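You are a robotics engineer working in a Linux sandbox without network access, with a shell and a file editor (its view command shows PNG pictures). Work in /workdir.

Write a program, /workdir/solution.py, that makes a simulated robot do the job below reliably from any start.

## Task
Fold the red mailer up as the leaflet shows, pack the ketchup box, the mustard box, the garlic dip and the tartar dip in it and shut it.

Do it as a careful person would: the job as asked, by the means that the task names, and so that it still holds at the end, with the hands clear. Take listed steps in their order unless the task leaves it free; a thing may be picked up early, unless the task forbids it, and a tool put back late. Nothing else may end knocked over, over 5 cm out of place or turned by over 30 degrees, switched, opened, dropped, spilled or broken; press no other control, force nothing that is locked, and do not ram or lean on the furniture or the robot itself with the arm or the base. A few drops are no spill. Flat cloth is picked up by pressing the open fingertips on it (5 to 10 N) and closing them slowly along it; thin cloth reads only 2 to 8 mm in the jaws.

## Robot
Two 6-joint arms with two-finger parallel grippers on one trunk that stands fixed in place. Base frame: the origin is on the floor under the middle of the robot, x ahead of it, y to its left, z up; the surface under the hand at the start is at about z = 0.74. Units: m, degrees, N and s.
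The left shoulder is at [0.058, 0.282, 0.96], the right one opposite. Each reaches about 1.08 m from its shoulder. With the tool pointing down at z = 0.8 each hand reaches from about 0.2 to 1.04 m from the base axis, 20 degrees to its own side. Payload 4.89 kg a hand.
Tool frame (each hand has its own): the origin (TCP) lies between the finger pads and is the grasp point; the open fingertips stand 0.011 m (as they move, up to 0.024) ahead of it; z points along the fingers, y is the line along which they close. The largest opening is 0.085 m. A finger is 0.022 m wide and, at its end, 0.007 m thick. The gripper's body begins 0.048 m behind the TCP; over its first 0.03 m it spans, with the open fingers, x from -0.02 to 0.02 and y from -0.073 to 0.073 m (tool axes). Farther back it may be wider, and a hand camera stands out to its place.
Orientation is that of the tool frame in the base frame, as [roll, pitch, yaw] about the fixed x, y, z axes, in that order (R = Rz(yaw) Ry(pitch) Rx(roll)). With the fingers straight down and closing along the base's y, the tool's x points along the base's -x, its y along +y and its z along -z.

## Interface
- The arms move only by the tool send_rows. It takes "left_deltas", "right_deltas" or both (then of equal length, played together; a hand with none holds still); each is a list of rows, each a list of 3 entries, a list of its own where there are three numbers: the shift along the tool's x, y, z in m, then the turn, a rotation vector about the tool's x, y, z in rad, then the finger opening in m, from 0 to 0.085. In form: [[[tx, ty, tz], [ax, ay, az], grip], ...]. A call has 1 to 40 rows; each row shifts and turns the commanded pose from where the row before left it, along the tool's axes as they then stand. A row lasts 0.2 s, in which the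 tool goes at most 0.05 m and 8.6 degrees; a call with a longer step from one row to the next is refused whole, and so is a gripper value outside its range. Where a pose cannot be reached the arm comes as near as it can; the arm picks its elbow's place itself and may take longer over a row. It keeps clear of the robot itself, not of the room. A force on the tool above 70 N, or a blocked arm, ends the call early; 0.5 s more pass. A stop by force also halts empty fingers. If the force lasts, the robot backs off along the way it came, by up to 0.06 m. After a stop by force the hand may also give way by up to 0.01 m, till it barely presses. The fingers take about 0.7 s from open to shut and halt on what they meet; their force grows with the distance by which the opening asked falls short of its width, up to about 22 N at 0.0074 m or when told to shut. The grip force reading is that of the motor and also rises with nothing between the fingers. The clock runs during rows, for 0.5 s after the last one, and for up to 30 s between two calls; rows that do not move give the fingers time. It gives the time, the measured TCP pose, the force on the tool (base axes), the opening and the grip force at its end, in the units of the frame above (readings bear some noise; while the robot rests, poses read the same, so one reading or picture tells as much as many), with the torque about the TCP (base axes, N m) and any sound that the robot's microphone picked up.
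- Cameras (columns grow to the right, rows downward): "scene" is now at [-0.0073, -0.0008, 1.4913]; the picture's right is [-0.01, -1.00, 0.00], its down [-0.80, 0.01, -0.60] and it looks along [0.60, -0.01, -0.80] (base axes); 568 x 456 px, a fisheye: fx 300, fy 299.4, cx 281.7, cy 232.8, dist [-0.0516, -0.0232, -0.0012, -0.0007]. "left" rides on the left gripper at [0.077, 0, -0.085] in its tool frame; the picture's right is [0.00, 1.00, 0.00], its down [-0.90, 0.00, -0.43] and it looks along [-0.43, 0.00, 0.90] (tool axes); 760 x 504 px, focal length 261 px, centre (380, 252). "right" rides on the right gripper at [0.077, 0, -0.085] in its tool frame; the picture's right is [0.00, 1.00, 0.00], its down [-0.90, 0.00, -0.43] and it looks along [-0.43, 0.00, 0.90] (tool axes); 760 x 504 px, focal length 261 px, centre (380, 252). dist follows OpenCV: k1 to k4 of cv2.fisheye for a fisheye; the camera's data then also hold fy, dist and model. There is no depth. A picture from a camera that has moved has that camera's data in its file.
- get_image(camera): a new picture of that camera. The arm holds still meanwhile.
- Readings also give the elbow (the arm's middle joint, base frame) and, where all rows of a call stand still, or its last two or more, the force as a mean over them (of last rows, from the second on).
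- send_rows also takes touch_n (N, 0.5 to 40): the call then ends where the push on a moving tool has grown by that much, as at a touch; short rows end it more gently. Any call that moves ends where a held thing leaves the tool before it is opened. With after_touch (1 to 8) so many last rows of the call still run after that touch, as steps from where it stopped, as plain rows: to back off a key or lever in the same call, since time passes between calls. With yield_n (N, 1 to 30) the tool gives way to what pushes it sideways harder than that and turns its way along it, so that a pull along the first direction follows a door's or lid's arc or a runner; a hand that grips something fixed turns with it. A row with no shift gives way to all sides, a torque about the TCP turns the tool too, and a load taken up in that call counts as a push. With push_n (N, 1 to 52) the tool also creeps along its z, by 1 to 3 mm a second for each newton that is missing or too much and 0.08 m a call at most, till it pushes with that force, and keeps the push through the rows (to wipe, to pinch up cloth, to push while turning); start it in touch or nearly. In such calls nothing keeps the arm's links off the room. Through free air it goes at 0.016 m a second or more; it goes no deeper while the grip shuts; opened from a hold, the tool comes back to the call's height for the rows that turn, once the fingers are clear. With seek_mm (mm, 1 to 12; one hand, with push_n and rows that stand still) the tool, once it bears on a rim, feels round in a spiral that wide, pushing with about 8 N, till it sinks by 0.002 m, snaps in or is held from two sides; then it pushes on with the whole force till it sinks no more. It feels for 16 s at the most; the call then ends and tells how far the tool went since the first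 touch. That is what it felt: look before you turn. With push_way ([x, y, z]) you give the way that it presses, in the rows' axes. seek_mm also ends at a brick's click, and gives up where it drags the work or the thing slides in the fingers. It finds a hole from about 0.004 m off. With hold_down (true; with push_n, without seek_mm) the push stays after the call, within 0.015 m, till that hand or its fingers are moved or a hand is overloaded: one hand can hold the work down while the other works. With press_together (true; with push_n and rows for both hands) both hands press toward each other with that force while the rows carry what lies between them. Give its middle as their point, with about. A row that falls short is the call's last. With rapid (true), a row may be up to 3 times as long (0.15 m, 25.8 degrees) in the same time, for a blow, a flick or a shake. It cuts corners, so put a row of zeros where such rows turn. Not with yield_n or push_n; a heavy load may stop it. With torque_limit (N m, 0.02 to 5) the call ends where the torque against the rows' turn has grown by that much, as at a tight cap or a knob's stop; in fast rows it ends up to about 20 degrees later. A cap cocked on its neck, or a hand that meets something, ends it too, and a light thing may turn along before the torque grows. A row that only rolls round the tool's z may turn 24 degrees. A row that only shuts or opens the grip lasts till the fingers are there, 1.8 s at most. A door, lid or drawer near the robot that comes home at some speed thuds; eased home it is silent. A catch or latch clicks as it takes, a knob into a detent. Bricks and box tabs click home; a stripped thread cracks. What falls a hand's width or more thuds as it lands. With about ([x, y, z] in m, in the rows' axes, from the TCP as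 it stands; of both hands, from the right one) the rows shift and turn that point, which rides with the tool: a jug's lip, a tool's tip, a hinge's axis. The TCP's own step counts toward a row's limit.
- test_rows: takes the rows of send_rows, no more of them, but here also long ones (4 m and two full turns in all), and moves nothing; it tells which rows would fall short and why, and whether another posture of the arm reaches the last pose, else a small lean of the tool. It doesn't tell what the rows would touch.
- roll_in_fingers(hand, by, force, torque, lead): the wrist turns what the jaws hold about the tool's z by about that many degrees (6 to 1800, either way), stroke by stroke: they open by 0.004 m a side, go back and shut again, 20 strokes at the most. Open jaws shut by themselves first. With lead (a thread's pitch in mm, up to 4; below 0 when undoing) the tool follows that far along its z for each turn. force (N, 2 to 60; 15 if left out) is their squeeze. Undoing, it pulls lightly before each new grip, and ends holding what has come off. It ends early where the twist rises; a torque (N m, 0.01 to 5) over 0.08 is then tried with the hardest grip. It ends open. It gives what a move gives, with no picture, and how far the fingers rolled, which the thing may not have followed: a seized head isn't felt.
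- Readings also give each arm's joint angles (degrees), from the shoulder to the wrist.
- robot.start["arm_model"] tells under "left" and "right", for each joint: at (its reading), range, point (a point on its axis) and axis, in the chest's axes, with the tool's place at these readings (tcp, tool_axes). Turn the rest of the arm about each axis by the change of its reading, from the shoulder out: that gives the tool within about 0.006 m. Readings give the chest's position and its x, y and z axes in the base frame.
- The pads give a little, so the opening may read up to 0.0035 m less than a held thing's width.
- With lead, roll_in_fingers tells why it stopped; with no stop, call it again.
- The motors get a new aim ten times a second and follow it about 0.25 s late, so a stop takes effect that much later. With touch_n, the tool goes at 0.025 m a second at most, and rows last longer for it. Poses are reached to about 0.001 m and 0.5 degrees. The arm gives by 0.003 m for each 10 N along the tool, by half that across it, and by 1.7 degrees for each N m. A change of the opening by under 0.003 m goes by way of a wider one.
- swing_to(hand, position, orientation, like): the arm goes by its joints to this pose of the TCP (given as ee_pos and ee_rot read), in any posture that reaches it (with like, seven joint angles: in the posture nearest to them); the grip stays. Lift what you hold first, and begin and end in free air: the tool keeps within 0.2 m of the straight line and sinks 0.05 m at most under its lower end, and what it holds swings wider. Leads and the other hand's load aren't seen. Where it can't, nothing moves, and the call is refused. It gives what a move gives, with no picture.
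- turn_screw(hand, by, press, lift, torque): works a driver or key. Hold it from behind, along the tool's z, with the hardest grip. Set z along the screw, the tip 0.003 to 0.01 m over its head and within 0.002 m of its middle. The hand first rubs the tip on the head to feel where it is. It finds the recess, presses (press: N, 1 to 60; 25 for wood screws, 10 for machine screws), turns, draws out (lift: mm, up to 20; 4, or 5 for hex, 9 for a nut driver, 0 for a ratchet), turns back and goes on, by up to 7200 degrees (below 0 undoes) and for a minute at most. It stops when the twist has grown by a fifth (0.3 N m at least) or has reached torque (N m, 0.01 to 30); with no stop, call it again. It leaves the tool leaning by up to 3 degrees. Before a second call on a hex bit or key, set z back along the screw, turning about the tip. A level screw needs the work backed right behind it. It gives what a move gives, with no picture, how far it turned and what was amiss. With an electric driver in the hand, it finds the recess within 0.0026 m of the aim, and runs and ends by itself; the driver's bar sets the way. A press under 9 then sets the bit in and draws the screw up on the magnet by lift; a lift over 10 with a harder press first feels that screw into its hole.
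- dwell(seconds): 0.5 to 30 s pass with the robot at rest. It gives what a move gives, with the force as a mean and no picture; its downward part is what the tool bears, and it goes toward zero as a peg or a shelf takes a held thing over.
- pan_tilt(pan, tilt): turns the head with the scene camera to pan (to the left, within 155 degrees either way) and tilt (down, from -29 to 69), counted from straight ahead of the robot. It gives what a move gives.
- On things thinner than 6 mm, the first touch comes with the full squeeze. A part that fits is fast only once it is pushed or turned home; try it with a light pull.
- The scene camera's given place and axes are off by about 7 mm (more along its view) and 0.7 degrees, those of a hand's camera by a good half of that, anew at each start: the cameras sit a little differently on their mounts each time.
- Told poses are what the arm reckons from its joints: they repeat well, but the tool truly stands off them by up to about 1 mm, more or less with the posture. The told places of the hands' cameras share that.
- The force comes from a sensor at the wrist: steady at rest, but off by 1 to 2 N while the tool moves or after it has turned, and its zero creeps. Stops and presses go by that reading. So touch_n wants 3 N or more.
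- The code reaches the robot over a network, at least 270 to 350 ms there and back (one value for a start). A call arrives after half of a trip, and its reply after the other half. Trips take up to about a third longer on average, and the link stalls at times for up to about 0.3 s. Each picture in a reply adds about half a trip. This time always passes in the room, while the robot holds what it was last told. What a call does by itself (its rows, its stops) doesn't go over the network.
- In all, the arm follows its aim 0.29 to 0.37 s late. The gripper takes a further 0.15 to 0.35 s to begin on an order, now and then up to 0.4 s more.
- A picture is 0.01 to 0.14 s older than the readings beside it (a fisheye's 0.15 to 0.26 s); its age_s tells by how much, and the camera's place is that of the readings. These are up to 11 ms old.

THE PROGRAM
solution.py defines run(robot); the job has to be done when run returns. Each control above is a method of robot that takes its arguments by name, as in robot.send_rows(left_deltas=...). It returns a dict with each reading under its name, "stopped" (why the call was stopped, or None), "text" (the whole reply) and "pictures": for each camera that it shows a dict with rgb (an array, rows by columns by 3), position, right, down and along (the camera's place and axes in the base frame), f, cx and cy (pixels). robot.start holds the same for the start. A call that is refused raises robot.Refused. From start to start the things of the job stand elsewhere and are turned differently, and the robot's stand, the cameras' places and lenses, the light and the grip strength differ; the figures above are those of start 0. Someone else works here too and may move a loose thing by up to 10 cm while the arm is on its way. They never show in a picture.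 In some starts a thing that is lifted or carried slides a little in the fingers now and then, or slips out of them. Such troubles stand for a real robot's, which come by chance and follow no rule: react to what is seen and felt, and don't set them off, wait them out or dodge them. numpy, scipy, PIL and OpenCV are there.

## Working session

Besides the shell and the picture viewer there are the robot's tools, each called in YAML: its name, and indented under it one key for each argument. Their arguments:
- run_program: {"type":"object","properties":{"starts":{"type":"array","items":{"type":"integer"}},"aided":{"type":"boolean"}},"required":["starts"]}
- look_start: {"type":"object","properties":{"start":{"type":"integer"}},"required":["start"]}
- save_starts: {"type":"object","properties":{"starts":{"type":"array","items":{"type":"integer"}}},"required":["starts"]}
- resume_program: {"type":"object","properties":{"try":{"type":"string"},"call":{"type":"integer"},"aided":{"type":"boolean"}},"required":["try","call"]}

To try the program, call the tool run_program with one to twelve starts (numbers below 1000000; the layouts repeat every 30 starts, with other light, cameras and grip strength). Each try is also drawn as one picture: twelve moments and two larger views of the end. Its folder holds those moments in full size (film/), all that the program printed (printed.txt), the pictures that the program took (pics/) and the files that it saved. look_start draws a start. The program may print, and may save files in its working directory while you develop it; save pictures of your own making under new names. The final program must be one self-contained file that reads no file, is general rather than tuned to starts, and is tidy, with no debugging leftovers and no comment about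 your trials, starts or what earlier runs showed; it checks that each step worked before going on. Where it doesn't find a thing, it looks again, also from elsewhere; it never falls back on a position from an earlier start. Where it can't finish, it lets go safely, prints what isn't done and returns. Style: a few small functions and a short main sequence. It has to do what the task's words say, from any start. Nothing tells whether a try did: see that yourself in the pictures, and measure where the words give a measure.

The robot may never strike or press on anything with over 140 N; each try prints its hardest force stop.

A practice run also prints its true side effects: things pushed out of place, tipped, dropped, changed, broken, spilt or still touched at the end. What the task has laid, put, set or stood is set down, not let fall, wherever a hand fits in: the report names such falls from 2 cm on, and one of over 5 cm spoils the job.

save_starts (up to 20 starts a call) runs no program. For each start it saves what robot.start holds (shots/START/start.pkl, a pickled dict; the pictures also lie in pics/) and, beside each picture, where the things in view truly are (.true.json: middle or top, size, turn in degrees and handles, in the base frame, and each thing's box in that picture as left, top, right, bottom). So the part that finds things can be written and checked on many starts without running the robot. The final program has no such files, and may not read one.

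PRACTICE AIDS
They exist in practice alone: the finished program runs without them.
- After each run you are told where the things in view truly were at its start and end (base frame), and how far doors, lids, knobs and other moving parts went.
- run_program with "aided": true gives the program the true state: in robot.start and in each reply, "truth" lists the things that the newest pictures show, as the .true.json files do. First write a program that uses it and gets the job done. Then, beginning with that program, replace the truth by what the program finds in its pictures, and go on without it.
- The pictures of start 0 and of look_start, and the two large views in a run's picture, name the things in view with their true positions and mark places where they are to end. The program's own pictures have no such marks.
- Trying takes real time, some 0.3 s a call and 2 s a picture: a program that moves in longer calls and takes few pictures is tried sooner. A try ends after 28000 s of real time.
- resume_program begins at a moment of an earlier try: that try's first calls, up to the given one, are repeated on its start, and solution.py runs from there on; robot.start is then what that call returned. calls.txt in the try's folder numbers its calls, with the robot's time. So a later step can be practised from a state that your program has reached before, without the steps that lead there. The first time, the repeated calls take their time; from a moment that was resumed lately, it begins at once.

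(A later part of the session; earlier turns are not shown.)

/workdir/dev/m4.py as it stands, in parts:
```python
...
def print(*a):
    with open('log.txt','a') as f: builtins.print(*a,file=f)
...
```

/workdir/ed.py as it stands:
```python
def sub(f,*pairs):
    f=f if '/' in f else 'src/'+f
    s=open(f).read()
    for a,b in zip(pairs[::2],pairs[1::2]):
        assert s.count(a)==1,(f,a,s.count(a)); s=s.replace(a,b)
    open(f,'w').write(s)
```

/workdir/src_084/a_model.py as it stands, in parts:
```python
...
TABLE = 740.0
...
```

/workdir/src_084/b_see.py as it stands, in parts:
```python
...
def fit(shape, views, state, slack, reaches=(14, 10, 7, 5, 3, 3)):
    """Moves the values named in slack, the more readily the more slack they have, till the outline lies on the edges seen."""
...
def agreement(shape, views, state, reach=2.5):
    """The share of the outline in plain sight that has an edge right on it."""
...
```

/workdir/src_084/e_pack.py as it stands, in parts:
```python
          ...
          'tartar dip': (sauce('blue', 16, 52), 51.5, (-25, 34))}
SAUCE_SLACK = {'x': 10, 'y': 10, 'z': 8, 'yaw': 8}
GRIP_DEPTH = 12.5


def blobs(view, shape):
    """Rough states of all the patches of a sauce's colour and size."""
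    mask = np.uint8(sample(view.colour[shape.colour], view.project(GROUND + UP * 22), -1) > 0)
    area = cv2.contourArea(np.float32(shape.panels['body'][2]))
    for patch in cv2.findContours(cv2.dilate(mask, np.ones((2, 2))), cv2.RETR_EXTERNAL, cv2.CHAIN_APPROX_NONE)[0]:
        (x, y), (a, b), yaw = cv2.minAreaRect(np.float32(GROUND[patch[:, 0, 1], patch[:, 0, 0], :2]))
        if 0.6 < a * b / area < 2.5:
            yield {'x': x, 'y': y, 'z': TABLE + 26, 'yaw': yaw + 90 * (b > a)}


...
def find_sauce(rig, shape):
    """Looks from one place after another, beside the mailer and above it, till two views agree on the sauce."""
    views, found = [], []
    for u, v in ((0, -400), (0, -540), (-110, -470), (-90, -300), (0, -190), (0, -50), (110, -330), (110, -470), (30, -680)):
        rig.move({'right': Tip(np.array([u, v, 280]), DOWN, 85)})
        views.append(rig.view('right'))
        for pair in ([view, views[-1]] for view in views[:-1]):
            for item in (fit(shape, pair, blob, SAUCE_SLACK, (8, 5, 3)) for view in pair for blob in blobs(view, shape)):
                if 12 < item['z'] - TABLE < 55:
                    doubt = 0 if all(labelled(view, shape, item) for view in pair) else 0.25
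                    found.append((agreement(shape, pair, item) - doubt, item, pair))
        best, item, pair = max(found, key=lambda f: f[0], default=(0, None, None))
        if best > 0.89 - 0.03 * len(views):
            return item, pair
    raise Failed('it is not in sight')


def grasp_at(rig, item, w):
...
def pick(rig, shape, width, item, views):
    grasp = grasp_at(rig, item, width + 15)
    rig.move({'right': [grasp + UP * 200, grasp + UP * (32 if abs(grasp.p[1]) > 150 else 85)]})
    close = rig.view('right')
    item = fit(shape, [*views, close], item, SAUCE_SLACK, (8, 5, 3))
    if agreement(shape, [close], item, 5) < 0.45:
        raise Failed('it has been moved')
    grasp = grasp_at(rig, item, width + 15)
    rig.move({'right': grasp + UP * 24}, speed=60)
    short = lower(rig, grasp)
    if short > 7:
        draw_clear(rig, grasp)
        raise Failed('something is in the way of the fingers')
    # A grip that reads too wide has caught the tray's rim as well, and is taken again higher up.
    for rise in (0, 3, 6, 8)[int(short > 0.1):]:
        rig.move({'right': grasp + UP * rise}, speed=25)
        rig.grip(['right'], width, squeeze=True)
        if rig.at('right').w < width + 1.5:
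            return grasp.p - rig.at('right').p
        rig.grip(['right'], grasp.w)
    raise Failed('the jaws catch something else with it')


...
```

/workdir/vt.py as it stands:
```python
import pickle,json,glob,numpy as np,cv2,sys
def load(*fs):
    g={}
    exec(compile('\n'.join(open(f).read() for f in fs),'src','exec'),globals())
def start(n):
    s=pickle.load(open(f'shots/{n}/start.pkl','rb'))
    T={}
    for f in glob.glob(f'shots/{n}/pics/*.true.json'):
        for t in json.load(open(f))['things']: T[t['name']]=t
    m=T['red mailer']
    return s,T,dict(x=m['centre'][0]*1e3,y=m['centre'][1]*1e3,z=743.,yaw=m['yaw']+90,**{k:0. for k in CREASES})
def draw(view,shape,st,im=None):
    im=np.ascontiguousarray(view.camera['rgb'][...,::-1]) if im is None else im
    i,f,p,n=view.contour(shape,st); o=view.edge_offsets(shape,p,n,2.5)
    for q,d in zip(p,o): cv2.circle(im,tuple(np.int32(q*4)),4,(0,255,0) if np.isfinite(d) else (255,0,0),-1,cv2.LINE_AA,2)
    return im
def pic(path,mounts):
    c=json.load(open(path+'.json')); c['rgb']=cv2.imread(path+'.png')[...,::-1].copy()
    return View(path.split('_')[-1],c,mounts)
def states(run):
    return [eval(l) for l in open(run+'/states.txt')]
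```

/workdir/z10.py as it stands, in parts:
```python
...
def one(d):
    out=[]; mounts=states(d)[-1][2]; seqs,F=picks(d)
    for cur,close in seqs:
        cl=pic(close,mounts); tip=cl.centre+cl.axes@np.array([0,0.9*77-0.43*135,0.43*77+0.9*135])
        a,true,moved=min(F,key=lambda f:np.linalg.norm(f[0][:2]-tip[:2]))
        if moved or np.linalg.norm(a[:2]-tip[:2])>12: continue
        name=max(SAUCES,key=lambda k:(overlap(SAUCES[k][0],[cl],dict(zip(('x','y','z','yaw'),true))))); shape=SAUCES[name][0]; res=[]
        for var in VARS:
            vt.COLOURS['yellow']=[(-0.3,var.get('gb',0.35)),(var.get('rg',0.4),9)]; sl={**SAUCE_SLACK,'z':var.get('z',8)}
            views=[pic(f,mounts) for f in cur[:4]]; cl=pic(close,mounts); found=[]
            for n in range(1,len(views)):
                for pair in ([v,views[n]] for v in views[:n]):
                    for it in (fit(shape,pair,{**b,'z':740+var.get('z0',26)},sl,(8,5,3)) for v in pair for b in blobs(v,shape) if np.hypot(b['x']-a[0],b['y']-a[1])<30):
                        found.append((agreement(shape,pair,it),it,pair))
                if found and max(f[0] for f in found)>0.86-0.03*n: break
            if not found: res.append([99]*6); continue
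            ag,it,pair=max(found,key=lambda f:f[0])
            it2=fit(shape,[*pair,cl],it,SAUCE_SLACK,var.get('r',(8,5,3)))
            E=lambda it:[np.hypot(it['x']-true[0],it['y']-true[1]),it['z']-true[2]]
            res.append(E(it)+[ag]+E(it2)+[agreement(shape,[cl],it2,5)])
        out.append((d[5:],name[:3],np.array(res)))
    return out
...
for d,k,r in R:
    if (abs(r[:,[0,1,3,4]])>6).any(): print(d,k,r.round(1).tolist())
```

```bash
cd /workdir && cat src/d_fold.py src/f_shut.py src/g_main.py
```

```text
# ---------------------------------------------------------------- folding the walls

def hold(rig, h, tip, force=36):
    """Pins the card at that pose with shut fingers; the arm is a spring of about 3 N a mm."""
    rig.move({h: [tip + UP * 100, tip + UP * 14]})
    confirm(rig, OTHER[h])
    wanted = rig.force(h)[2] + force
    rig.move({h: tip + UP * (-force / 3)}, speed=25)
    rig.move({h: rig.at(h) + UP * np.clip((rig.force(h)[2] - wanted) / 3, -5, 5)}, speed=25)


def let_go(rig, *hands):
    rig.move({h: rig.at(h) + UP * max(30, 115 - rig.at(h).p[2]) for h in hands})


def on_face(point, normal, R):
    """Shut fingers whose side lies against a panel at that point."""
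    return Tip(point + normal * (1.5 + abs(normal @ R[:, :2]) @ (11, 4.4)), R)


def raised(out, a):
    return out * cos(a) + UP * sin(a)


def skim(rig, h, tip, inward):
    """Sets the fingertips beside the card, just clear of the table, whose height they first feel on the card."""
    rig.move({h: tip + inward + UP * 8}, speed=40)
    sag = rig.at(h).p[2] - rig.measured(h).p[2]
    rig.move({h: tip + inward}, speed=25)
    rise = rig.measured(h).p[2] - tip.p[2] + sag - 2
    rig.move({h: [tip + inward + UP * 7, tip + UP * 7, tip + UP * rise]}, speed=30)
    return rise


def lift_edge(rig, h, hinge, out, length, camera, bite, to=90):
    """Presses a fingertip on the cut edge of a flat panel and takes it up by friction."""
    R = leaning(out, -1, camera)

    def at(r, z):
        return Tip(hinge + out * (r + 11) + UP * (z + 0.2), R)

    rig.move({h: [at(length + 7, 100), at(length - 15, 14)]})
    z = skim(rig, h, at(length + 6, 0), out * -26)
    idle, r = rig.force(h), length - bite / 3.2
    for _ in range(4):
        rig.move({h: at(r, z)}, speed=15)
        lacking = bite - (rig.force(h) - idle) @ out
        if lacking < 1.5 or r < length - 9:
            break
        r -= lacking / 2.8
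    angles = np.r_[2, 5:30:5, 30:to + 1:10]
    radii = r - np.interp(angles, (10, 30, 60), (0, 1.2, 2))
    rig.move({h: [at(r * cos(a) + 1.5 * sin(a), 1.5 + r * sin(a) - 1.5 * cos(a)) for a, r in zip(angles, radii)]}, speed=50)
    rig.move({h: [at(10, length + 20), at(70, length + 20)]})


def overfold(rig, h, hinge, out, R, start, to):
    """Pushes a wall far past upright, so that it springs back to about upright."""
    def at(a):
        return on_face(hinge + UP * 1.5 + raised(out, a) * 55, raised(out, a - 90), R)

    rig.move({h: [at(a) for a in np.linspace(start, 130, 11)]}, speed=100)
    rig.move({h: [at(a) for a in np.linspace(140, to, 4)]}, speed=50)
    rig.move({h: [at(a) for a in np.linspace(to - 10, 65, 8)]}, speed=100)


def lift_flap(rig):
    """Bends the tuck flap up, which lets a finger under the lid."""
    hold(rig, 'right', Tip(U * 160 + UP * 6.5, leaning(unit((-2, -1, 0)), 35, -V)), 26)
    lift_edge(rig, 'left', U * 264.9, U, 62.5, -U, bite=13, to=100)
    let_go(rig, *HANDS)


def fold_back(rig):
    """Hooks the lid up under its flap, then pushes the back wall over from behind."""
    def hook(a):
        r = np.interp(a, (3.5, 8, 12, 18, 25, 90), (227, 222, 216, 212, 210, 206))
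        return Tip((77.5, 80, -8.5) + raised(U, a) * r, leaning(V, 50, -U))

    hold(rig, 'right', Tip(np.array([-30, -10, 6.5]), leaning(unit((-2, -1, 0)), 35, -V)), 24)
    if rig.mailer['back'] < 20:
        rig.move({'left': [hook(3.5) + (-60, 130, 130), hook(3.5) + (0, 35, 30)]})
        rig.move({'left': [hook(3.5) + V * 35] + [hook(a) for a in (3.5, 8, 12, 18, *range(25, 111, 5))]}, speed=100)
        rig.move({'left': [hook(110) + (0, 30, 30), hook(110) + (100, 130, 30)]})
    R = leaning(U, 5, V)
    rig.move({'left': [Tip(np.array(p), R) for p in ((310, 230, 100), (318, 50, 25))]})
    overfold(rig, 'left', U * 66.5 + V * 50, U, leaning(U, 40, V), 25, 168)
    rig.move({'left': [Tip(np.array(p), R) for p in ((250, 50, 100), (230, 230, 200))], 'right': rig.at('right') + (0, 0, 40)})


def hold_for_front(rig, v):
    hold(rig, 'left', Tip(np.array([20, v, 5.5]), leaning(V, 35, -U - V * 0.2)), 40)


def lift_front(rig):
    hold_for_front(rig, -42)
    lift_edge(rig, 'right', U * -66.5 - V * 80, -U, 69, -U, bite=13)
    let_go(rig, *HANDS)


def fold_front(rig):
    hold_for_front(rig, -5)
    rig.move({'right': [Tip(np.array([-150, -85, z]), DOWN) for z in (110, 35)]})
    overfold(rig, 'right', U * -66.5 - V * 85, -U, leaning(-U, 10, -U), 40, 170)
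    let_go(rig, *HANDS)


def hold_floor(rig, h):
    hold(rig, h, Tip(OUT[h] * 50 + UP * 4.9, leaning(OUT[h], 10, OUT[h])))


def fold_ears(rig, h):
    """Sweeps the two ears on a hand's side far in, so that they spring back to about square."""
    out = OUT[h]

    def at(end, a):
        R = turn(np.cross(end, UP), 15) @ leaning(out, np.interp(a, (50, 110), (50, 25)), -U)
        return on_face(end * 66.5 + out * 105 + UP * 15 + (out * cos(a) - end * sin(a)) * 43, end * cos(a) + out * sin(a), R)

    hold_floor(rig, OTHER[h])
    for name, end in (('front', -U), ('back', U)):
        if rig.mailer[f'{h} {name} ear'] < 65:
            first = Tip(end * 130 + out * 148 + UP * 15, at(end, 0).R)
            rig.move({h: [first + (out * 45 + UP * 80 - end * 130), first + (out * 45 + UP * 40), first + out * 30, first]
                      + [at(end, a) for a in range(0, 91, 15)]}, speed=150)
            rig.move({h: [at(end, a) for a in range(105, 166, 15)]}, speed=100)
            rig.move({h: [at(end, a) for a in (145, 125, 100, 75)] + [at(end, 75) + (out * 30 + UP * 70)]})
    let_go(rig, *HANDS)


def lift_inner(rig, h):
    hold_floor(rig, OTHER[h])
    lift_edge(rig, h, OUT[h] * 184, OUT[h], 67, OUT[h], bite=10)
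    let_go(rig, *HANDS)


def raise_outer(rig, h):
    """Grips the inner wall upright and carries the outer wall up by it."""
    out = OUT[h]

    def at(v, z, w):
        return Tip(out * v + UP * z, DOWN, w)

    hold_floor(rig, OTHER[h])
    rig.move({h: [at(212, 90, 70), at(212, 24, 70), at(190, 40, 60), at(184, 48, 20), at(184, 48, 0)]}, speed=150)
    rig.move({h: [at(108.3, 42, 0) + raised(out, a) * 75.7 for a in range(10, 81, 10)]}, speed=70)
    rig.grip([h], 20)
    rig.move({h: [at(160, 135, 65), at(200, 150, 65)]}, speed=80)
    let_go(rig, OTHER[h])


def steady_end_walls(rig, h):
    """Presses a side's two ears down between the jaws, which draws the front and back walls upright."""
    def at(z, w, u=0):
        return Tip(U * u + OUT[h] * 109 + UP * z, axes(-UP, OUT[h]), w)

    behind = np.interp(rig.mailer['back'], (40, 60), (33, 0))
    rig.move({h: [at(130, 85, behind), at(82, 85, behind)]})
    confirm(rig, OTHER[h])
    rig.move({h: [at(75, 85, behind), at(75, 85), at(74, 75), at(70, 55), at(65, 40), at(61, 32), at(58, 32)]}, speed=10)


def on_wall(h, u):
    """Shut fingertips across the top of a rolled side wall."""
    return Tip(U * u + OUT[h] * 112.5 + UP * 72, leaning(U, 6, -OUT[h]))


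def seat_side(rig, h):
    hold(rig, h, on_wall(h, 0), 28)
    let_go(rig, h)


def roll_side(rig, h):
    """Creases the inner wall over the ears, forks both walls upright and presses the tabs into their slots."""
    out, other = OUT[h], OTHER[h]

    def thumb(v, z):
        return Tip(out * v + UP * z + raised(out, -25) * 5, leaning(out, 25, -U))

    def fork(v, z, lean, w):
        return Tip(out * v + UP * z - raised(out, -lean) * w / 2, leaning(out, lean, -U), w)

    def pinch(v, z, w):
        return Tip(U * 5 + out * v + UP * z, leaning(-U, 22, -U), w)

    if rig.mailer[f'{other} outer'] > 80:
        hold_floor(rig, other)
    else:
        steady_end_walls(rig, other)
    rig.move({h: [thumb(*p) for p in ((260, 110), (230, 48), (180, 54), (150, 74), (125, 82), (108, 85))]}, speed=150)
    rig.move({h: [thumb(*p) for p in ((99, 85), (95, 82), (92, 77), (90.3, 71.5), (90, 66.5))]}, speed=25)
    rig.move({h: [thumb(92, 80), thumb(110, 100), thumb(200, 110)]}, speed=150)
    rig.move({h: [fork(*p, 45, 60) for p in ((250, 80), (230, 38), (190, 38), (160, 46), (130, 52), (111.5, 55))]}, speed=100)
    rig.move({h: [fork(111, 55, 20, 55), fork(110, 50, 0, 47), fork(110, 35, 0, 40)]}, speed=40, spin=30)
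    if rig.force(h)[2] > 30:
        raise Failed('the inner wall does not come down')
    rig.move({other: [rig.at(other) + UP * 120, rig.at(other) + (UP * 140 - out * 120)]}, speed=120)
    rig.move({h: [pinch(91, 33, 40), pinch(95, 25, 30), pinch(100, 20, 20), pinch(104, 20, 10)]}, speed=20, spin=20)
    rig.grip([h], 0)
    rig.grip([h], 6)
    clicks = rig.clicks
    for z in (8, 4, 1, *range(-2, -15, -2)):
        rig.move({h: pinch(104, z, 6)}, speed=20)
        if rig.clicks >= clicks + 2 or rig.force(h)[2] > 52:
            break
    rig.move({h: pinch(104, 13, 6)}, speed=30)
    w = 40 if rig.clicks > clicks else 85
    rig.grip([h], w)
    rig.move({h: pinch(104, 115, w)}, speed=80)


# ---------------------------------------------------------------- shutting

def lid_hinge(mailer):
    return U * 66.5 + UP * 1.5 + raised(U, mailer['back']) * 68.8


def lid_gape(mailer):
    return 180 - mailer['back'] - mailer['lid']


def on_lid(rig, gape):
    point = lid_hinge(rig.mailer) + raised(-U, gape) * 112 + raised(-U, gape + 90) * 1.5
    return Tip(point + (11, 20, 0), leaning(V, 10, -U))


def leave_wing(rig, h):
    rig.grip([h], 14)
    clear = rig.at(h).back(40)
    rig.move({h: clear}, speed=60)
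    rig.move({h: [clear + (OUT[h] * 50 + UP * 10), Tip(U * -30 + OUT[h] * 200 + UP * 200, DOWN)]})


def fold_wings(rig):
    """Both hands fold the wings and lead them into the box; the left one then presses the lid to keep them there."""
    m = rig.mailer

    def at(h, gape, fold, w, squeeze=False):
        along = raised(-U, gape)
        across = OUT[h] * cos(fold) + raised(-U, gape - 90) * sin(fold)
        point = lid_hinge(m) + along * 88 + OUT[h] * 97 + across * 36
        return Tip(point, axes(-along * cos(25) - across * sin(25), across), w, squeeze)

    gape = lid_gape(m)
    tipped = min(gape, 80)
    first = {h: at(h, gape, m[f'{h} wing'], 60) for h in HANDS}
    rig.move({h: [Tip(OUT[h] * 230 + UP * 235, axes(-UP, OUT[h]), 60), first[h].back(80) + OUT[h] * 15, first[h].back(55)] for h in HANDS})
    confirm(rig, 'scene')
    rig.move({h: [first[h], replace(first[h], w=15), replace(first[h], w=3)] for h in HANDS}, speed=60)
    rig.grip(HANDS, 3, squeeze=True)
    rig.move({h: [at(h, gape + (tipped - gape) * t, 92 * t + m[f'{h} wing'] * (1 - t), 3, True) + UP * 3 * t
                  for t in np.linspace(0, 1, 10)] for h in HANDS}, spin=30)
    # As the lid comes down, the box slides away from the robot and squares up, which leaves the wrists room.
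    m.update(x=610, yaw=-2)
    rig.move({h: at(h, 54, 92, 3, True) + UP * 6 for h in HANDS}, speed=40)
    rig.move({h: at(h, 50, 92, 3, True) + UP * 2 for h in HANDS}, speed=20)
    leave_wing(rig, 'left')
    rig.move({'left': [on_lid(rig, 52) + UP * 60, on_lid(rig, 58)]})
    rig.move({'left': on_lid(rig, 52)}, speed=30)
    leave_wing(rig, 'right')
    rig.move({'left': [on_lid(rig, a) for a in np.linspace(48, 18, 9)]}, speed=40)
    rig.move({'left': [on_lid(rig, a) for a in np.linspace(24, 54, 6)] + [on_lid(rig, 54) + UP * 30]}, speed=50)


def on_flap(rig, gape, fold):
    return lid_hinge(rig.mailer) + raised(-U, gape) * 129.6 + raised(-U, gape - fold) * 30


def lift_lid(rig):
    """Hooks a finger under the flap and lifts the lid till the flap can swing past the front wall."""
    def hook(gape):
        return Tip(on_flap(rig, gape, rig.mailer['flap']) + (0, 75, -8), leaning(V, 65, -U))

    first = hook(lid_gape(rig.mailer) - 8)
    rig.move({'left': [first + (0, 60, 60), first + V * 50]})
    rig.move({'left': [first, hook(30), hook(42), hook(42) + V * 60, hook(42) + (0, 60, 50)]}, speed=60)


def tuck_flap(rig):
    """One hand pins a side wall while the other pushes the flap in behind the front wall."""
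    def at(gape, fold):
        return on_face(on_flap(rig, gape, fold) + (3, -25, 0), raised(-U, gape - fold + 90), leaning(-U, 22, V))

    if lid_gape(rig.mailer) < 29:
        lift_lid(rig)
        look(rig, {'lid': 56, 'flap': 42})
    gape, fold = lid_gape(rig.mailer), rig.mailer['flap']
    hold(rig, 'right', on_wall('right', 36), 30)
    rig.move({'left': [at(gape + 3, fold) + UP * 50, at(gape + 6, fold)]})
    rig.move({'left': [at(gape + (35 - gape) * t, fold + (110 - fold) * t) for t in np.linspace(0, 1, 7)]}, speed=40)
    rig.move({'left': [at(28, 110), at(23, 108), at(16, 97)]}, speed=40)
    rig.move({'left': [rig.at('left') + (-20, 0, z) for z in (5, 65)]})
    rig.move({'right': [rig.at('right') + UP * 30, rig.at('right') + (-30, -40, 110)]})


def press_lid(rig):
    rig.move({'left': on_lid(rig, 32)})
    confirm(rig, 'right')
    rig.move({'left': [on_lid(rig, a) for a in (20, 10, 4, -1)]}, speed=30)
    rig.move({'left': on_lid(rig, 30)}, speed=50)


# ---------------------------------------------------------------- the job

TRIES = 4


def recover(rig):
    """Opens whatever the fingers hold and takes both hands straight out, the lower one last."""
    for h in sorted(HANDS, key=lambda h: -rig.at(h).p[2]):
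        w = rig.tcp(h).w
        with suppress(Failed):
            rig.grip([h], w + 12 if 1.5 < w < 70 else w)
        if rig.at(h).p[2] < 190:
            with suppress(Failed):
                rig.move({h: rig.at(h).back(50)}, speed=80)
            with suppress(Failed):
                let_go(rig, h)


def persist(rig, action, *args, worked=None):
    """Repeats an action till a look shows that it worked or, with no such check, till it runs through."""
    for _ in range(TRIES):
        trouble = None
        try:
            action(rig, *args)
        except Failed as failure:
            trouble = failure
            recover(rig)
        if worked() if worked else not trouble:
            return
    raise Failed(f"{' '.join([action.__name__, *args])}: {trouble or 'it does not stay'}")


def fold(rig, action, *args, usual, least):
    """A folding step: the angles at which it usually leaves the creases, and the least that will do."""
    def worked():
        look(rig, usual)
        return all(rig.mailer[k] >= a for k, a in least.items())

    persist(rig, action, *args, worked=worked)


def both(name, angle):
    return {f'{h} {name}': angle for h in HANDS}


def fold_box(rig):
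    rig.move({h: rig.at(h) + UP * max(0, 300 - rig.at(h).p[2]) for h in HANDS})
    persist(rig, lay_out)
    fold(rig, lift_flap, usual={'flap': 48}, least={'flap': 33})
    fold(rig, fold_back, usual={'back': 79, 'lid': -18, 'flap': 38, **both('back ear', -27)}, least={'back': 70})
    fold(rig, lift_front, usual={'front': 42}, least={'front': 28})
    fold(rig, fold_front, usual={'front': 85, **both('front ear', -35)}, least={'front': 75})
    for h, front, back in (('left', 83, 73), ('right', 78, 62)):
        ears = [f'{h} front ear', f'{h} back ear']
        fold(rig, fold_ears, h, usual={**dict.fromkeys(ears, 84), 'front': front, 'back': back}, least=dict.fromkeys(ears, 65))
    for h in HANDS:
        outer, top, inner = f'{h} outer', f'{h} top', f'{h} inner'
        fold(rig, lift_inner, h, usual={inner: 38}, least={inner: 25})
        fold(rig, raise_outer, h, usual={outer: 39, inner: 34}, least={outer: 27})
        fold(rig, roll_side, h, usual={outer: 90, top: 81, inner: 99, 'front': 85, 'back': 84}, least={outer: 83})
    for h in HANDS:
        fold(rig, seat_side, h, usual={f'{h} outer': 90, f'{h} top': 87, f'{h} inner': 93}, least={f'{h} outer': 83})


def pack_sauces(rig):
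    for name in SAUCES:
        persist(rig, pack, name, worked=lambda: is_packed(rig, name))
        if name == 'mustard box':
            persist(rig, make_room)


def shut_box(rig):
    fold(rig, fold_wings, usual={'lid': 56, 'back': 86, **both('wing', 88)}, least={'lid': 35, **both('wing', 75)})
    fold(rig, tuck_flap, usual={'lid': 78, 'flap': 92}, least={'lid': 66, 'flap': 75})
    fold(rig, press_lid, usual={'lid': 95, 'flap': 85}, least={'lid': 90, 'flap': 70})


def run(robot):
    rig = Rig(robot)
    to_do = {'folding the mailer up': fold_box, 'packing the sauces': pack_sauces, 'shutting the mailer': shut_box}
    try:
        for name, stage in list(to_do.items()):
            stage(rig)
            del to_do[name]
        print('The mailer is folded, packed and shut.')
    except Failed as failure:
        recover(rig)
        print(f"Not done: {', '.join(to_do)} ({failure}).")
```

```bash
cd /workdir && ls runs | sed 's/_.*//' | sort | uniq -c | tail -22 | tr '\n' ' '; echo; grep -h "found" runs/07[7-9]_*/log.txt runs/08*/log.txt | awk '{print}' | python3 -c "
import sys,re,numpy as np
Z=[]
for l in sys.stdin:
    if 'err' in l:
        a,e=[np.array(eval(x)) for x in re.findall(r'\[.*?\]',l)]
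        Z.append(round((a-e)[2]-740))
from collections import Counter
print(sorted(Counter(Z).items()))
"; cat dev/dbg.py | head -120
```

```text
      2 064       1 065       1 066       1 067       1 068       1 069       8 070       1 071       1 072       1 073       1 074       1 075       1 076      10 077      12 078       1 079      12 080       1 081       1 082       1 083      10 084       2 085 
[(20, 1), (21, 4), (28, 56), (29, 131), (30, 6)]


# ================= dev only
import builtins,time as _time
def LOG(*a):
    with open('log.txt','a') as f: builtins.print(*a,file=f)
_TAG=[None]; _T={}; _N=[0]; _told={}; _t0=_time.time()
_NAMES={'front':'front wall','back':'back wall','lid':'lid','flap':'tuck flap'}
for _h in HANDS: _NAMES.update({f'{_h} front ear':f'{_h} front ear',f'{_h} back ear':f'{_h} back ear',f'{_h} wing':f'{_h} lid wing',f'{_h} outer':f'{_h} outer wall',f'{_h} top':f'{_h} wall top',f'{_h} inner':f'{_h} inner wall'})
def _ab(k): return ''.join(x[0] for x in _NAMES.get(k,k).split()).upper()
def _r(v,n=0): return str(np.round(v,n).tolist() if n else np.round(v).astype(int).tolist()).replace(' ','')
class _Spy:
    def __init__(s,r): s.r=r; s.start=r.start; s.Refused=r.Refused; s.note(r.start)
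    def note(s,o):
        for t in o.get('truth',[]): _T[t['name'].replace('red mailer ','')]=t
    def __getattr__(s,k):
        def f(**kw):
            o=getattr(s.r,k)(**kw); _N[0]+=1; s.note(o); return o
        return f
def _diff(rig):
    out=[]
    for k,t in _T.items():
        if 'now' in t: k=_ab(k); v=round(t['now'])
        elif k=='red mailer' or 'box' in k or 'dip' in k:
            v=[round(c*1000) for c in t['centre']]+[round(t['yaw'])+90*(k=='red mailer'),round(t['tilt'])]; k='M' if k=='red mailer' else k[:3]
        else: continue
        if np.abs(np.array(v)-_told.get(k,0)).max()>1.5: out.append(f'{k}={_r(v)}'); _told[k]=v
    return ' '.join(sorted(out))
_send=Rig.send
def _send2(s,poses,**o):
    import sys
    tag=_TAG[0] or sys._getframe(2).f_code.co_name; _TAG[0]=None
    try: return _send(s,poses,**o)
    finally:
        t=f"#{_N[0]} {s.reply['time_s']:.0f}s {tag}"
        for h in HANDS:
            m=s.measured(h)
            if h in poses[0]: t+=f" |{h[0]}{_r(m.p)}{'z%.1f'%m.p[2] if m.p[2]<7 else ''} w{m.w:.0f} F{_r(s.force(h))}"
            elif np.linalg.norm(s.force(h))>7: t+=f" ({h[0]}{_r(s.force(h))})"
        extra=[l for l in s.reply['text'].split('\n') if l and not l.startswith(('time_s','left_','right_','chest','head','left joints','right joints','stops so far'))]
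        LOG(t,*['TOUCH' if 'as was asked' in e else '!!'+e.split('; the comm')[0].split('(the read')[0].replace('approached as far as the arm can','')[:150] for e in extra],_diff(s))
Rig.send=_send2
def _err(st):
    if 'red mailer' not in _T: return ''
    m=_T['red mailer']; e=_r([st['x']-m['centre'][0]*1e3,st['y']-m['centre'][1]*1e3,wrap(st['yaw']-m['yaw']-90)],1)
    return 'err'+e+' '+' '.join(f"{_ab(k)}{st[k]-_T[n]['now']:+.0f}" for k,n in _NAMES.items() if n in _T and abs(st[k]-_T[n]['now'])>2.5)
def _spy(name,after):
    f=globals()[name]
    def g(rig,*a,**k):
        try: r=f(rig,*a,**k)
        except Failed as e: LOG(f'** #{_N[0]}',name,'FAILED',e); raise
        after(rig,r,*a); return r
    g.__name__=name; globals()[name]=g
def _state(rig): return _r([rig.mailer[k] for k in('x','y','yaw')],1)+' '+' '.join(f'{_ab(k)}{rig.mailer[k]:.0f}' for k in CREASES if rig.mailer[k])
def _save(rig):
    with open('states.txt','a') as f: builtins.print(repr((_N[0],{k:float(v) for k,v in rig.mailer.items()},{k:float(v) for k,v in rig.mounts.items()},_T)),file=f)
def _looked(rig,views,*a): LOG(f'@@ #{_N[0]} real{_time.time()-_t0:.0f}',_state(rig),'ag%.2f'%agreement(MAILER,views,rig.mailer),_err(rig.mailer)); _save(rig)
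_spy('look',_looked); _spy('survey',_looked)
_spy('calibrate',lambda rig,r:(LOG('@@ cal',_err(rig.mailer),_r(list(rig.mounts.values()),1)),_save(rig)))
def _conf(rig,v,*a):
    st=fit(MAILER,[v],rig.mailer,POSE_SLACK,(14,7,4)); LOG('   confirm ag%.2f'%agreement(MAILER,[v],st),_r([st[k]-rig.mailer[k] for k in POSE_SLACK],1))
_spy('confirm',_conf)
_init=Rig.__init__
Rig.__init__=lambda s,robot:_init(s,_Spy(robot))
def _item(rig,r,shape):
    it=r[0]; t=[_T.get(k) for k,v in SAUCES.items() if v[0] is shape][0]
    LOG('   found',_r([it[k] for k in('x','y','z','yaw')]),'ag%.2f'%agreement(shape,r[1],it),t and 'err'+_r([it['x']-t['centre'][0]*1e3,it['y']-t['centre'][1]*1e3,it['z']-t['foot_top_z'][1]*1e3,wrap(it['yaw']-t['yaw'],180)],1))
_spy('find_sauce',_item)
_spy('slippage',lambda rig,r,sh,o:LOG('   slippage',_r(o,1),'->',_r(r,1)))
_read=read_mailer
def read_mailer(views,state,expected):
    import pickle
    pics=[(v.name,{**v.camera,'rgb':cv2.imencode('.png',np.asarray(v.camera['rgb']))[1]}) for v in views]
    with open(f'look{_N[0]:03d}.pkl','wb') as f: pickle.dump((pics,dict(views[0].mounts),dict(state),dict(expected),dict(_T)),f)
    return _read(views,state,expected)
_spy('pack',lambda *a:None)
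_spy('is_packed',lambda rig,r,n:LOG('packed',r,n))
for _n in 'lay_out lift_flap fold_back lift_front fold_front fold_ears lift_inner raise_outer roll_side make_room fold_wings tuck_flap press_lid'.split(): _spy(_n,lambda *a:None)
```

```bash
cd /workdir && python3 - <<'E'
s=open('z10.py').read()
s=s.replace("""for it in (fit(shape,pair,{**b,'z':740+var.get('z0',26)},sl,(8,5,3)) for v in pair for b in blobs(v,shape) if np.hypot(b['x']-a[0],b['y']-a[1])<30):
                        found.append((agreement(shape,pair,it),it,pair))""",
"""for it,pen in ((fit(shape,pair,{**b,'z':740+z0},sl,(8,5,3)),pen) for z0,pen in var.get('hs',[(26,0)]) for v in pair for b in blobs(v,shape) if np.hypot(b['x']-a[0],b['y']-a[1])<30):
                        found.append((agreement(shape,pair,it)-pen,it,pair))""")
s=s.replace("out.append((d[5:],name[:3],np.array(res)))","out.append((d[5:]+' z%.0f'%(true[2]-740),name[:3],np.array(res)))")
s=s.replace("if (abs(r[:,[0,1,3,4]])>6).any():","if (abs(r[:,[0,1,3,4]])>6).any() or int(d.split(' z')[1])<26:")
open('z11.py','w').write(s)
E
time python3 z11.py "[dict(z=0.7,hs=[(28.5,0)],r=(20,12,8,5,3)), dict(z=0.7,rg=0.8,hs=[(28.5,0)],r=(20,12,8,5,3)), dict(z=0.7,hs=[(28.5,0),(21,0.08)],r=(20,12,8,5,3))]" 077 078 080 084 085
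```

```text
183
{'z': 0.7, 'hs': [(28.5, 0)], 'r': (20, 12, 8, 5, 3)} ket mean [5.47 4.56 4.7  5.25 4.64 4.66] max [99. 99. 99. 99.] minag [0.74 0.72]
{'z': 0.7, 'hs': [(28.5, 0)], 'r': (20, 12, 8, 5, 3)} mus mean [ 1.87 -0.61  0.87  1.56 -0.31  0.89] max [4.07 1.43 3.26 2.97] minag [0.65 0.75]
{'z': 0.7, 'hs': [(28.5, 0)], 'r': (20, 12, 8, 5, 3)} gar mean [ 1.85 -0.39  0.9   1.74 -0.78  0.84] max [4.15 1.34 4.37 2.3 ] minag [0.73 0.75]
{'z': 0.7, 'hs': [(28.5, 0)], 'r': (20, 12, 8, 5, 3)} tar mean [1.95 0.09 0.9  1.53 0.62 0.84] max [4.49 7.56 4.16 2.6 ] minag [0.51 0.69]
{'z': 0.7, 'rg': 0.8, 'hs': [(28.5, 0)], 'r': (20, 12, 8, 5, 3)} ket mean [5.47 4.56 4.7  5.25 4.64 4.66] max [99. 99. 99. 99.] minag [0.74 0.72]
{'z': 0.7, 'rg': 0.8, 'hs': [(28.5, 0)], 'r': (20, 12, 8, 5, 3)} mus mean [ 1.96 -0.61  0.87  1.55 -0.3   0.89] max [4.17 1.43 3.26 2.96] minag [0.64 0.75]
{'z': 0.7, 'rg': 0.8, 'hs': [(28.5, 0)], 'r': (20, 12, 8, 5, 3)} gar mean [ 1.85 -0.39  0.9   1.74 -0.78  0.84] max [4.15 1.34 4.37 2.3 ] minag [0.73 0.75]
{'z': 0.7, 'rg': 0.8, 'hs': [(28.5, 0)], 'r': (20, 12, 8, 5, 3)} tar mean [1.95 0.09 0.9  1.53 0.62 0.84] max [4.49 7.56 4.16 2.6 ] minag [0.51 0.69]
{'z': 0.7, 'hs': [(28.5, 0), (21, 0.08)], 'r': (20, 12, 8, 5, 3)} ket mean [5.47 4.56 4.7  5.25 4.64 4.66] max [99. 99. 99. 99.] minag [0.74 0.72]
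{'z': 0.7, 'hs': [(28.5, 0), (21, 0.08)], 'r': (20, 12, 8, 5, 3)} mus mean [ 2.4  -1.22  0.88  1.55 -0.3   0.89] max [11.16  8.44  3.26  2.97] minag [0.69 0.75]
{'z': 0.7, 'hs': [(28.5, 0), (21, 0.08)], 'r': (20, 12, 8, 5, 3)} gar mean [ 1.85 -0.39  0.9   1.74 -0.78  0.84] max [4.15 1.34 4.37 2.3 ] minag [0.73 0.75]
{'z': 0.7, 'hs': [(28.5, 0), (21, 0.08)], 'r': (20, 12, 8, 5, 3)} tar mean [ 1.92 -0.09  0.9   1.53  0.62  0.84] max [4.49 0.69 4.16 2.6 ] minag [0.53 0.66]
077_start37 z29 mus [[4.1, -1.1, 0.7, 2.2, -0.8, 0.9], [4.1, -1.1, 0.7, 2.2, -0.8, 0.9], [11.1, -8.4, 0.7, 2.2, -0.9, 0.9]]
077_start37 z29 mus [[4.0, -1.1, 0.7, 2.2, -1.2, 0.9], [4.0, -1.1, 0.6, 2.2, -1.2, 0.9], [11.2, -8.4, 0.7, 2.2, -1.2, 0.9]]
077_start49 z21 tar [[2.2, 7.6, 0.5, 1.1, -1.0, 0.7], [2.2, 7.6, 0.5, 1.1, -1.0, 0.7], [0.9, -0.1, 0.5, 1.0, -1.0, 0.7]]
080_start69 z21 ket [[99, 99, 99, 99, 99, 99], [99, 99, 99, 99, 99, 99], [99, 99, 99, 99, 99, 99]]
080_start69 z21 ket [[99, 99, 99, 99, 99, 99], [99, 99, 99, 99, 99, 99], [99, 99, 99, 99, 99, 99]]
085_start9 z29 mus [[0.7, -1.1, 0.8, 0.3, -1.1, 0.9], [4.2, -0.9, 0.8, 0.2, -1.0, 0.9], [6.1, -8.0, 0.8, 0.2, -1.1, 0.9]]
085_start9 z29 mus [[0.7, -1.2, 0.8, 0.3, -0.9, 0.9], [1.6, -1.0, 0.8, 0.2, -0.7, 0.9], [5.9, -8.0, 0.8, 0.2, -0.9, 0.9]]
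real	2m28.330s
user	4m45.922s
sys	0m4.739s
```

```bash
cd /workdir && python3 - <<'E'
s=open('z11.py').read()
s=s.replace("""            it2=fit(""","""            if var.get('clamp'): it=fit(shape,pair,{**it,'z':max(it['z'],768.5)},{'x':10,'y':10,'yaw':8},(12,8,5,3))
            it2=fit(""")
open('z11.py','w').write(s)
E
time python3 z11.py "[dict(clamp=1,r=(20,12,8,5,3)), dict(clamp=1,z=3,hs=[(28.5,0)],r=(20,12,8,5,3))]" 077 078 080 084 085
```

```text
183
{'clamp': 1, 'r': (20, 12, 8, 5, 3)} ket mean [5.38 5.82 4.7  5.25 4.65 4.66] max [99. 99. 99. 99.] minag [0.74 0.72]
{'clamp': 1, 'r': (20, 12, 8, 5, 3)} mus mean [ 1.97 -0.05  0.9   1.56 -0.29  0.89] max [4.69 2.45 3.26 2.96] minag [0.71 0.75]
{'clamp': 1, 'r': (20, 12, 8, 5, 3)} gar mean [ 1.67  0.61  0.9   1.74 -0.79  0.84] max [3.75 3.38 4.44 2.39] minag [0.73 0.72]
{'clamp': 1, 'r': (20, 12, 8, 5, 3)} tar mean [1.74 3.77 0.91 1.54 0.62 0.84] max [4.27 7.7  4.23 2.64] minag [0.71 0.72]
{'clamp': 1, 'z': 3, 'hs': [(28.5, 0)], 'r': (20, 12, 8, 5, 3)} ket mean [5.38 5.65 4.7  5.25 4.65 4.66] max [99. 99. 99. 99.] minag [0.74 0.72]
{'clamp': 1, 'z': 3, 'hs': [(28.5, 0)], 'r': (20, 12, 8, 5, 3)} mus mean [ 1.97 -0.09  0.89  1.56 -0.29  0.89] max [4.65 2.22 3.26 2.96] minag [0.68 0.75]
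{'clamp': 1, 'z': 3, 'hs': [(28.5, 0)], 'r': (20, 12, 8, 5, 3)} gar mean [ 1.69  0.44  0.9   1.74 -0.79  0.84] max [3.8  2.81 4.44 2.39] minag [0.71 0.72]
{'clamp': 1, 'z': 3, 'hs': [(28.5, 0)], 'r': (20, 12, 8, 5, 3)} tar mean [1.66 2.95 0.91 1.54 0.62 0.84] max [4.29 7.7  4.23 2.64] minag [0.73 0.72]
077_start36 z29 tar [[0.4, 6.6, 0.9, 1.4, 1.8, 0.8], [0.5, 5.7, 0.9, 1.4, 1.8, 0.8]]
077_start49 z29 tar [[1.7, 6.8, 0.9, 1.7, 1.9, 0.8], [1.4, 4.7, 0.9, 1.7, 1.9, 0.8]]
077_start49 z21 tar [[1.9, 7.7, 0.8, 1.1, -1.0, 0.7], [1.6, 7.7, 0.8, 1.1, -1.0, 0.7]]
077_start39 z29 tar [[2.4, 6.9, 0.9, 1.4, 2.5, 0.8], [1.2, 5.3, 0.9, 1.3, 2.5, 0.8]]
077_start39 z29 tar [[0.2, 6.1, 0.9, 1.0, 2.4, 0.8], [1.2, 4.0, 0.9, 1.0, 2.4, 0.8]]
078_start50 z29 tar [[2.0, 6.0, 0.9, 0.6, 0.9, 0.8], [1.3, 4.2, 0.9, 0.6, 0.9, 0.8]]
078_start51 z29 tar [[2.2, 6.6, 0.9, 2.5, 2.6, 0.8], [2.0, 5.5, 0.9, 2.4, 2.6, 0.8]]
080_start69 z21 ket [[99, 99, 99, 99, 99, 99], [99, 99, 99, 99, 99, 99]]
080_start69 z21 ket [[99, 99, 99, 99, 99, 99], [99, 99, 99, 99, 99, 99]]
084_start59 z29 tar [[2.6, 6.2, 0.9, 1.8, 1.0, 0.8], [1.8, 4.5, 0.9, 1.8, 1.0, 0.8]]
084_start57 z29 tar [[2.1, 6.2, 0.9, 0.4, 1.0, 0.8], [1.9, 5.1, 0.9, 0.4, 1.0, 0.8]]
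real	1m33.854s
user	3m1.560s
sys	0m3.967s
```

```bash
cd /workdir && PYTHONPATH=. python3 - <<'E'
from ed import sub
sub('e_pack.py',"""SAUCE_SLACK = {'x': 10, 'y': 10, 'z': 8, 'yaw': 8}
GRIP_DEPTH = 12.5
""","""SAUCE_SLACK = {'x': 10, 'y': 10, 'z': 8, 'yaw': 8}
TOP_IN_TRAY = TABLE + 28.5
GRIP_DEPTH = 12.5
""")
sub('e_pack.py',"""yield {'x': x, 'y': y, 'z': TABLE + 26,""","""yield {'x': x, 'y': y, 'z': TOP_IN_TRAY,""")
sub('e_pack.py',"""        if best > 0.89 - 0.03 * len(views):
            return item, pair
""","""        if best > 0.89 - 0.03 * len(views):
            # A side in the shade makes it seem lower; only the close view may put it under the tray's height.
            item['z'] = max(item['z'], TOP_IN_TRAY)
            return fit(shape, pair, item, {**SAUCE_SLACK, 'z': 0}, (12, 8, 5, 3)), pair
""")
sub('e_pack.py',"""item = fit(shape, [*views, close], item, SAUCE_SLACK, (8, 5, 3))""","""item = fit(shape, [*views, close], item, SAUCE_SLACK, (20, 12, 8, 5, 3))""")
E
awk 'length>120{print FILENAME": "FNR": "length}' src/*.py | wc -l; awk 'length>120{print FILENAME": "FNR": "length": "$0}' src/*.py
```

```text
25
src/b_see.py: 75: 126:     """Moves the values named in slack, the more readily the more slack they have, till the outline lies on the edges seen."""
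src/b_see.py: 108: 128:         plain = np.maximum(view.colour[shape.colour], view.colour[shape.ground]) if shape.ground else 1 + 0 * view.colour['red']
src/c_rig.py: 29: 123:     return Tip(a.p + (b.p - a.p) * t, a.R @ cv2.Rodrigues(rotation_between(a, b) * t)[0], a.w + (b.w - a.w) * t, b.squeeze)
src/c_rig.py: 108: 127:                 poses[:0] = [{h: blend(replace(self.aim[h], w=a.w), a, t / 4) for h, a in poses[0].items()} for t in (1, 2, 3)]
src/c_rig.py: 138: 122:     return {(c, i): size * (2 if c == 'scene' else 1) for c in cameras for i, size in enumerate((4, 4, 5, 0.4, 0.4, 0.4))}
src/c_rig.py: 147: 124:     state = max(({**state, **{k: before[k] + t * (a - before[k]) for k, a in expected.items()}} for t in shares), key=merit)
src/c_rig.py: 158: 131:         return fit(MAILER, views, sweep(views, fit(MAILER, views, guess, slack, (30, 24, 18, 14, 10, 7)), before, expected), slack)
src/c_rig.py: 213: 125:     state = fit(MAILER, views, rig.mailer, {**POSE_SLACK, **mount_slack(v.name for v in views)}, (20, 14, 10, 7, 5, 3, 2, 2))
src/c_rig.py: 254: 128:         way = [start + t * (place + BALANCE - start) + rim @ turn(UP, blank['yaw'] * (1 - t)).T for t in np.linspace(0.2, 1, 9)]
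src/c_rig.py: 270: 121:     slide = [replace(cage, p=BALANCE + shift * t + turn(UP, by * t) @ (cage.p - BALANCE)) for t in np.linspace(0, 1, 16)]
src/c_rig.py: 271: 126:     return [cage + wide + UP * z for z in (120, 14, 0)] + slide + [slide[-1] + turn(UP, by) @ wide + UP * z for z in (4, 120)]
src/c_rig.py: 278: 131:     corner = max((U * u + V * v for u in (82.5, -82.5) for v in (181, -181)), key=lambda c: turn(UP, yaw - by / 2) @ c @ (1, 6, 0))
src/d_fold.py: 55: 124:     rig.move({h: [at(r * cos(a) + 1.5 * sin(a), 1.5 + r * sin(a) - 1.5 * cos(a)) for a, r in zip(angles, radii)]}, speed=50)
src/d_fold.py: 90: 127:     rig.move({'left': [Tip(np.array(p), R) for p in ((250, 50, 100), (230, 230, 200))], 'right': rig.at('right') + (0, 0, 40)})
src/d_fold.py: 120: 125:         return on_face(end * 66.5 + out * 105 + UP * 15 + (out * cos(a) - end * sin(a)) * 43, end * cos(a) + out * sin(a), R)
src/d_fold.py: 126: 122:             rig.move({h: [first + (out * 45 + UP * 80 - end * 130), first + (out * 45 + UP * 40), first + out * 30, first]
src/d_fold.py: 162: 121:     rig.move({h: [at(75, 85, behind), at(75, 85), at(74, 75), at(70, 55), at(65, 40), at(61, 32), at(58, 32)]}, speed=10)
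src/d_fold.py: 195: 126:     rig.move({h: [fork(*p, 45, 60) for p in ((250, 80), (230, 38), (190, 38), (160, 46), (130, 52), (111.5, 55))]}, speed=100)
src/e_pack.py: 42: 125:     for u, v in ((0, -400), (0, -540), (-110, -470), (-90, -300), (0, -190), (0, -50), (110, -330), (110, -470), (30, -680)):
src/e_pack.py: 46: 121:             for item in (fit(shape, pair, blob, SAUCE_SLACK, (8, 5, 3)) for view in pair for blob in blobs(view, shape)):
src/e_pack.py: 62: 128:     return Tip(frame.T @ ([item[k] for k in 'xyz'] - origin) - UP * GRIP_DEPTH, leaning(camera, item.get('lean', 0), camera), w)
src/e_pack.py: 69: 132:         yaws = sorted(rig.mailer['yaw'] + np.array([0, 30, -30, 60, -60, 85, -85]), key=lambda yaw: clutter(view, shape, item, yaw))
src/e_pack.py: 130: 122:     item = fit(shape, views, {'x': x, 'y': y, 'z': z, 'yaw': rig.mailer['yaw']}, {'x': 8, 'y': 1, 'z': 4}, (24, 14, 7, 4))
src/f_shut.py: 38: 139:     rig.move({h: [Tip(OUT[h] * 230 + UP * 235, axes(-UP, OUT[h]), 60), first[h].back(80) + OUT[h] * 15, first[h].back(55)] for h in HANDS})
src/g_main.py: 57: 127:         fold(rig, fold_ears, h, usual={**dict.fromkeys(ears, 84), 'front': front, 'back': back}, least=dict.fromkeys(ears, 65))
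```

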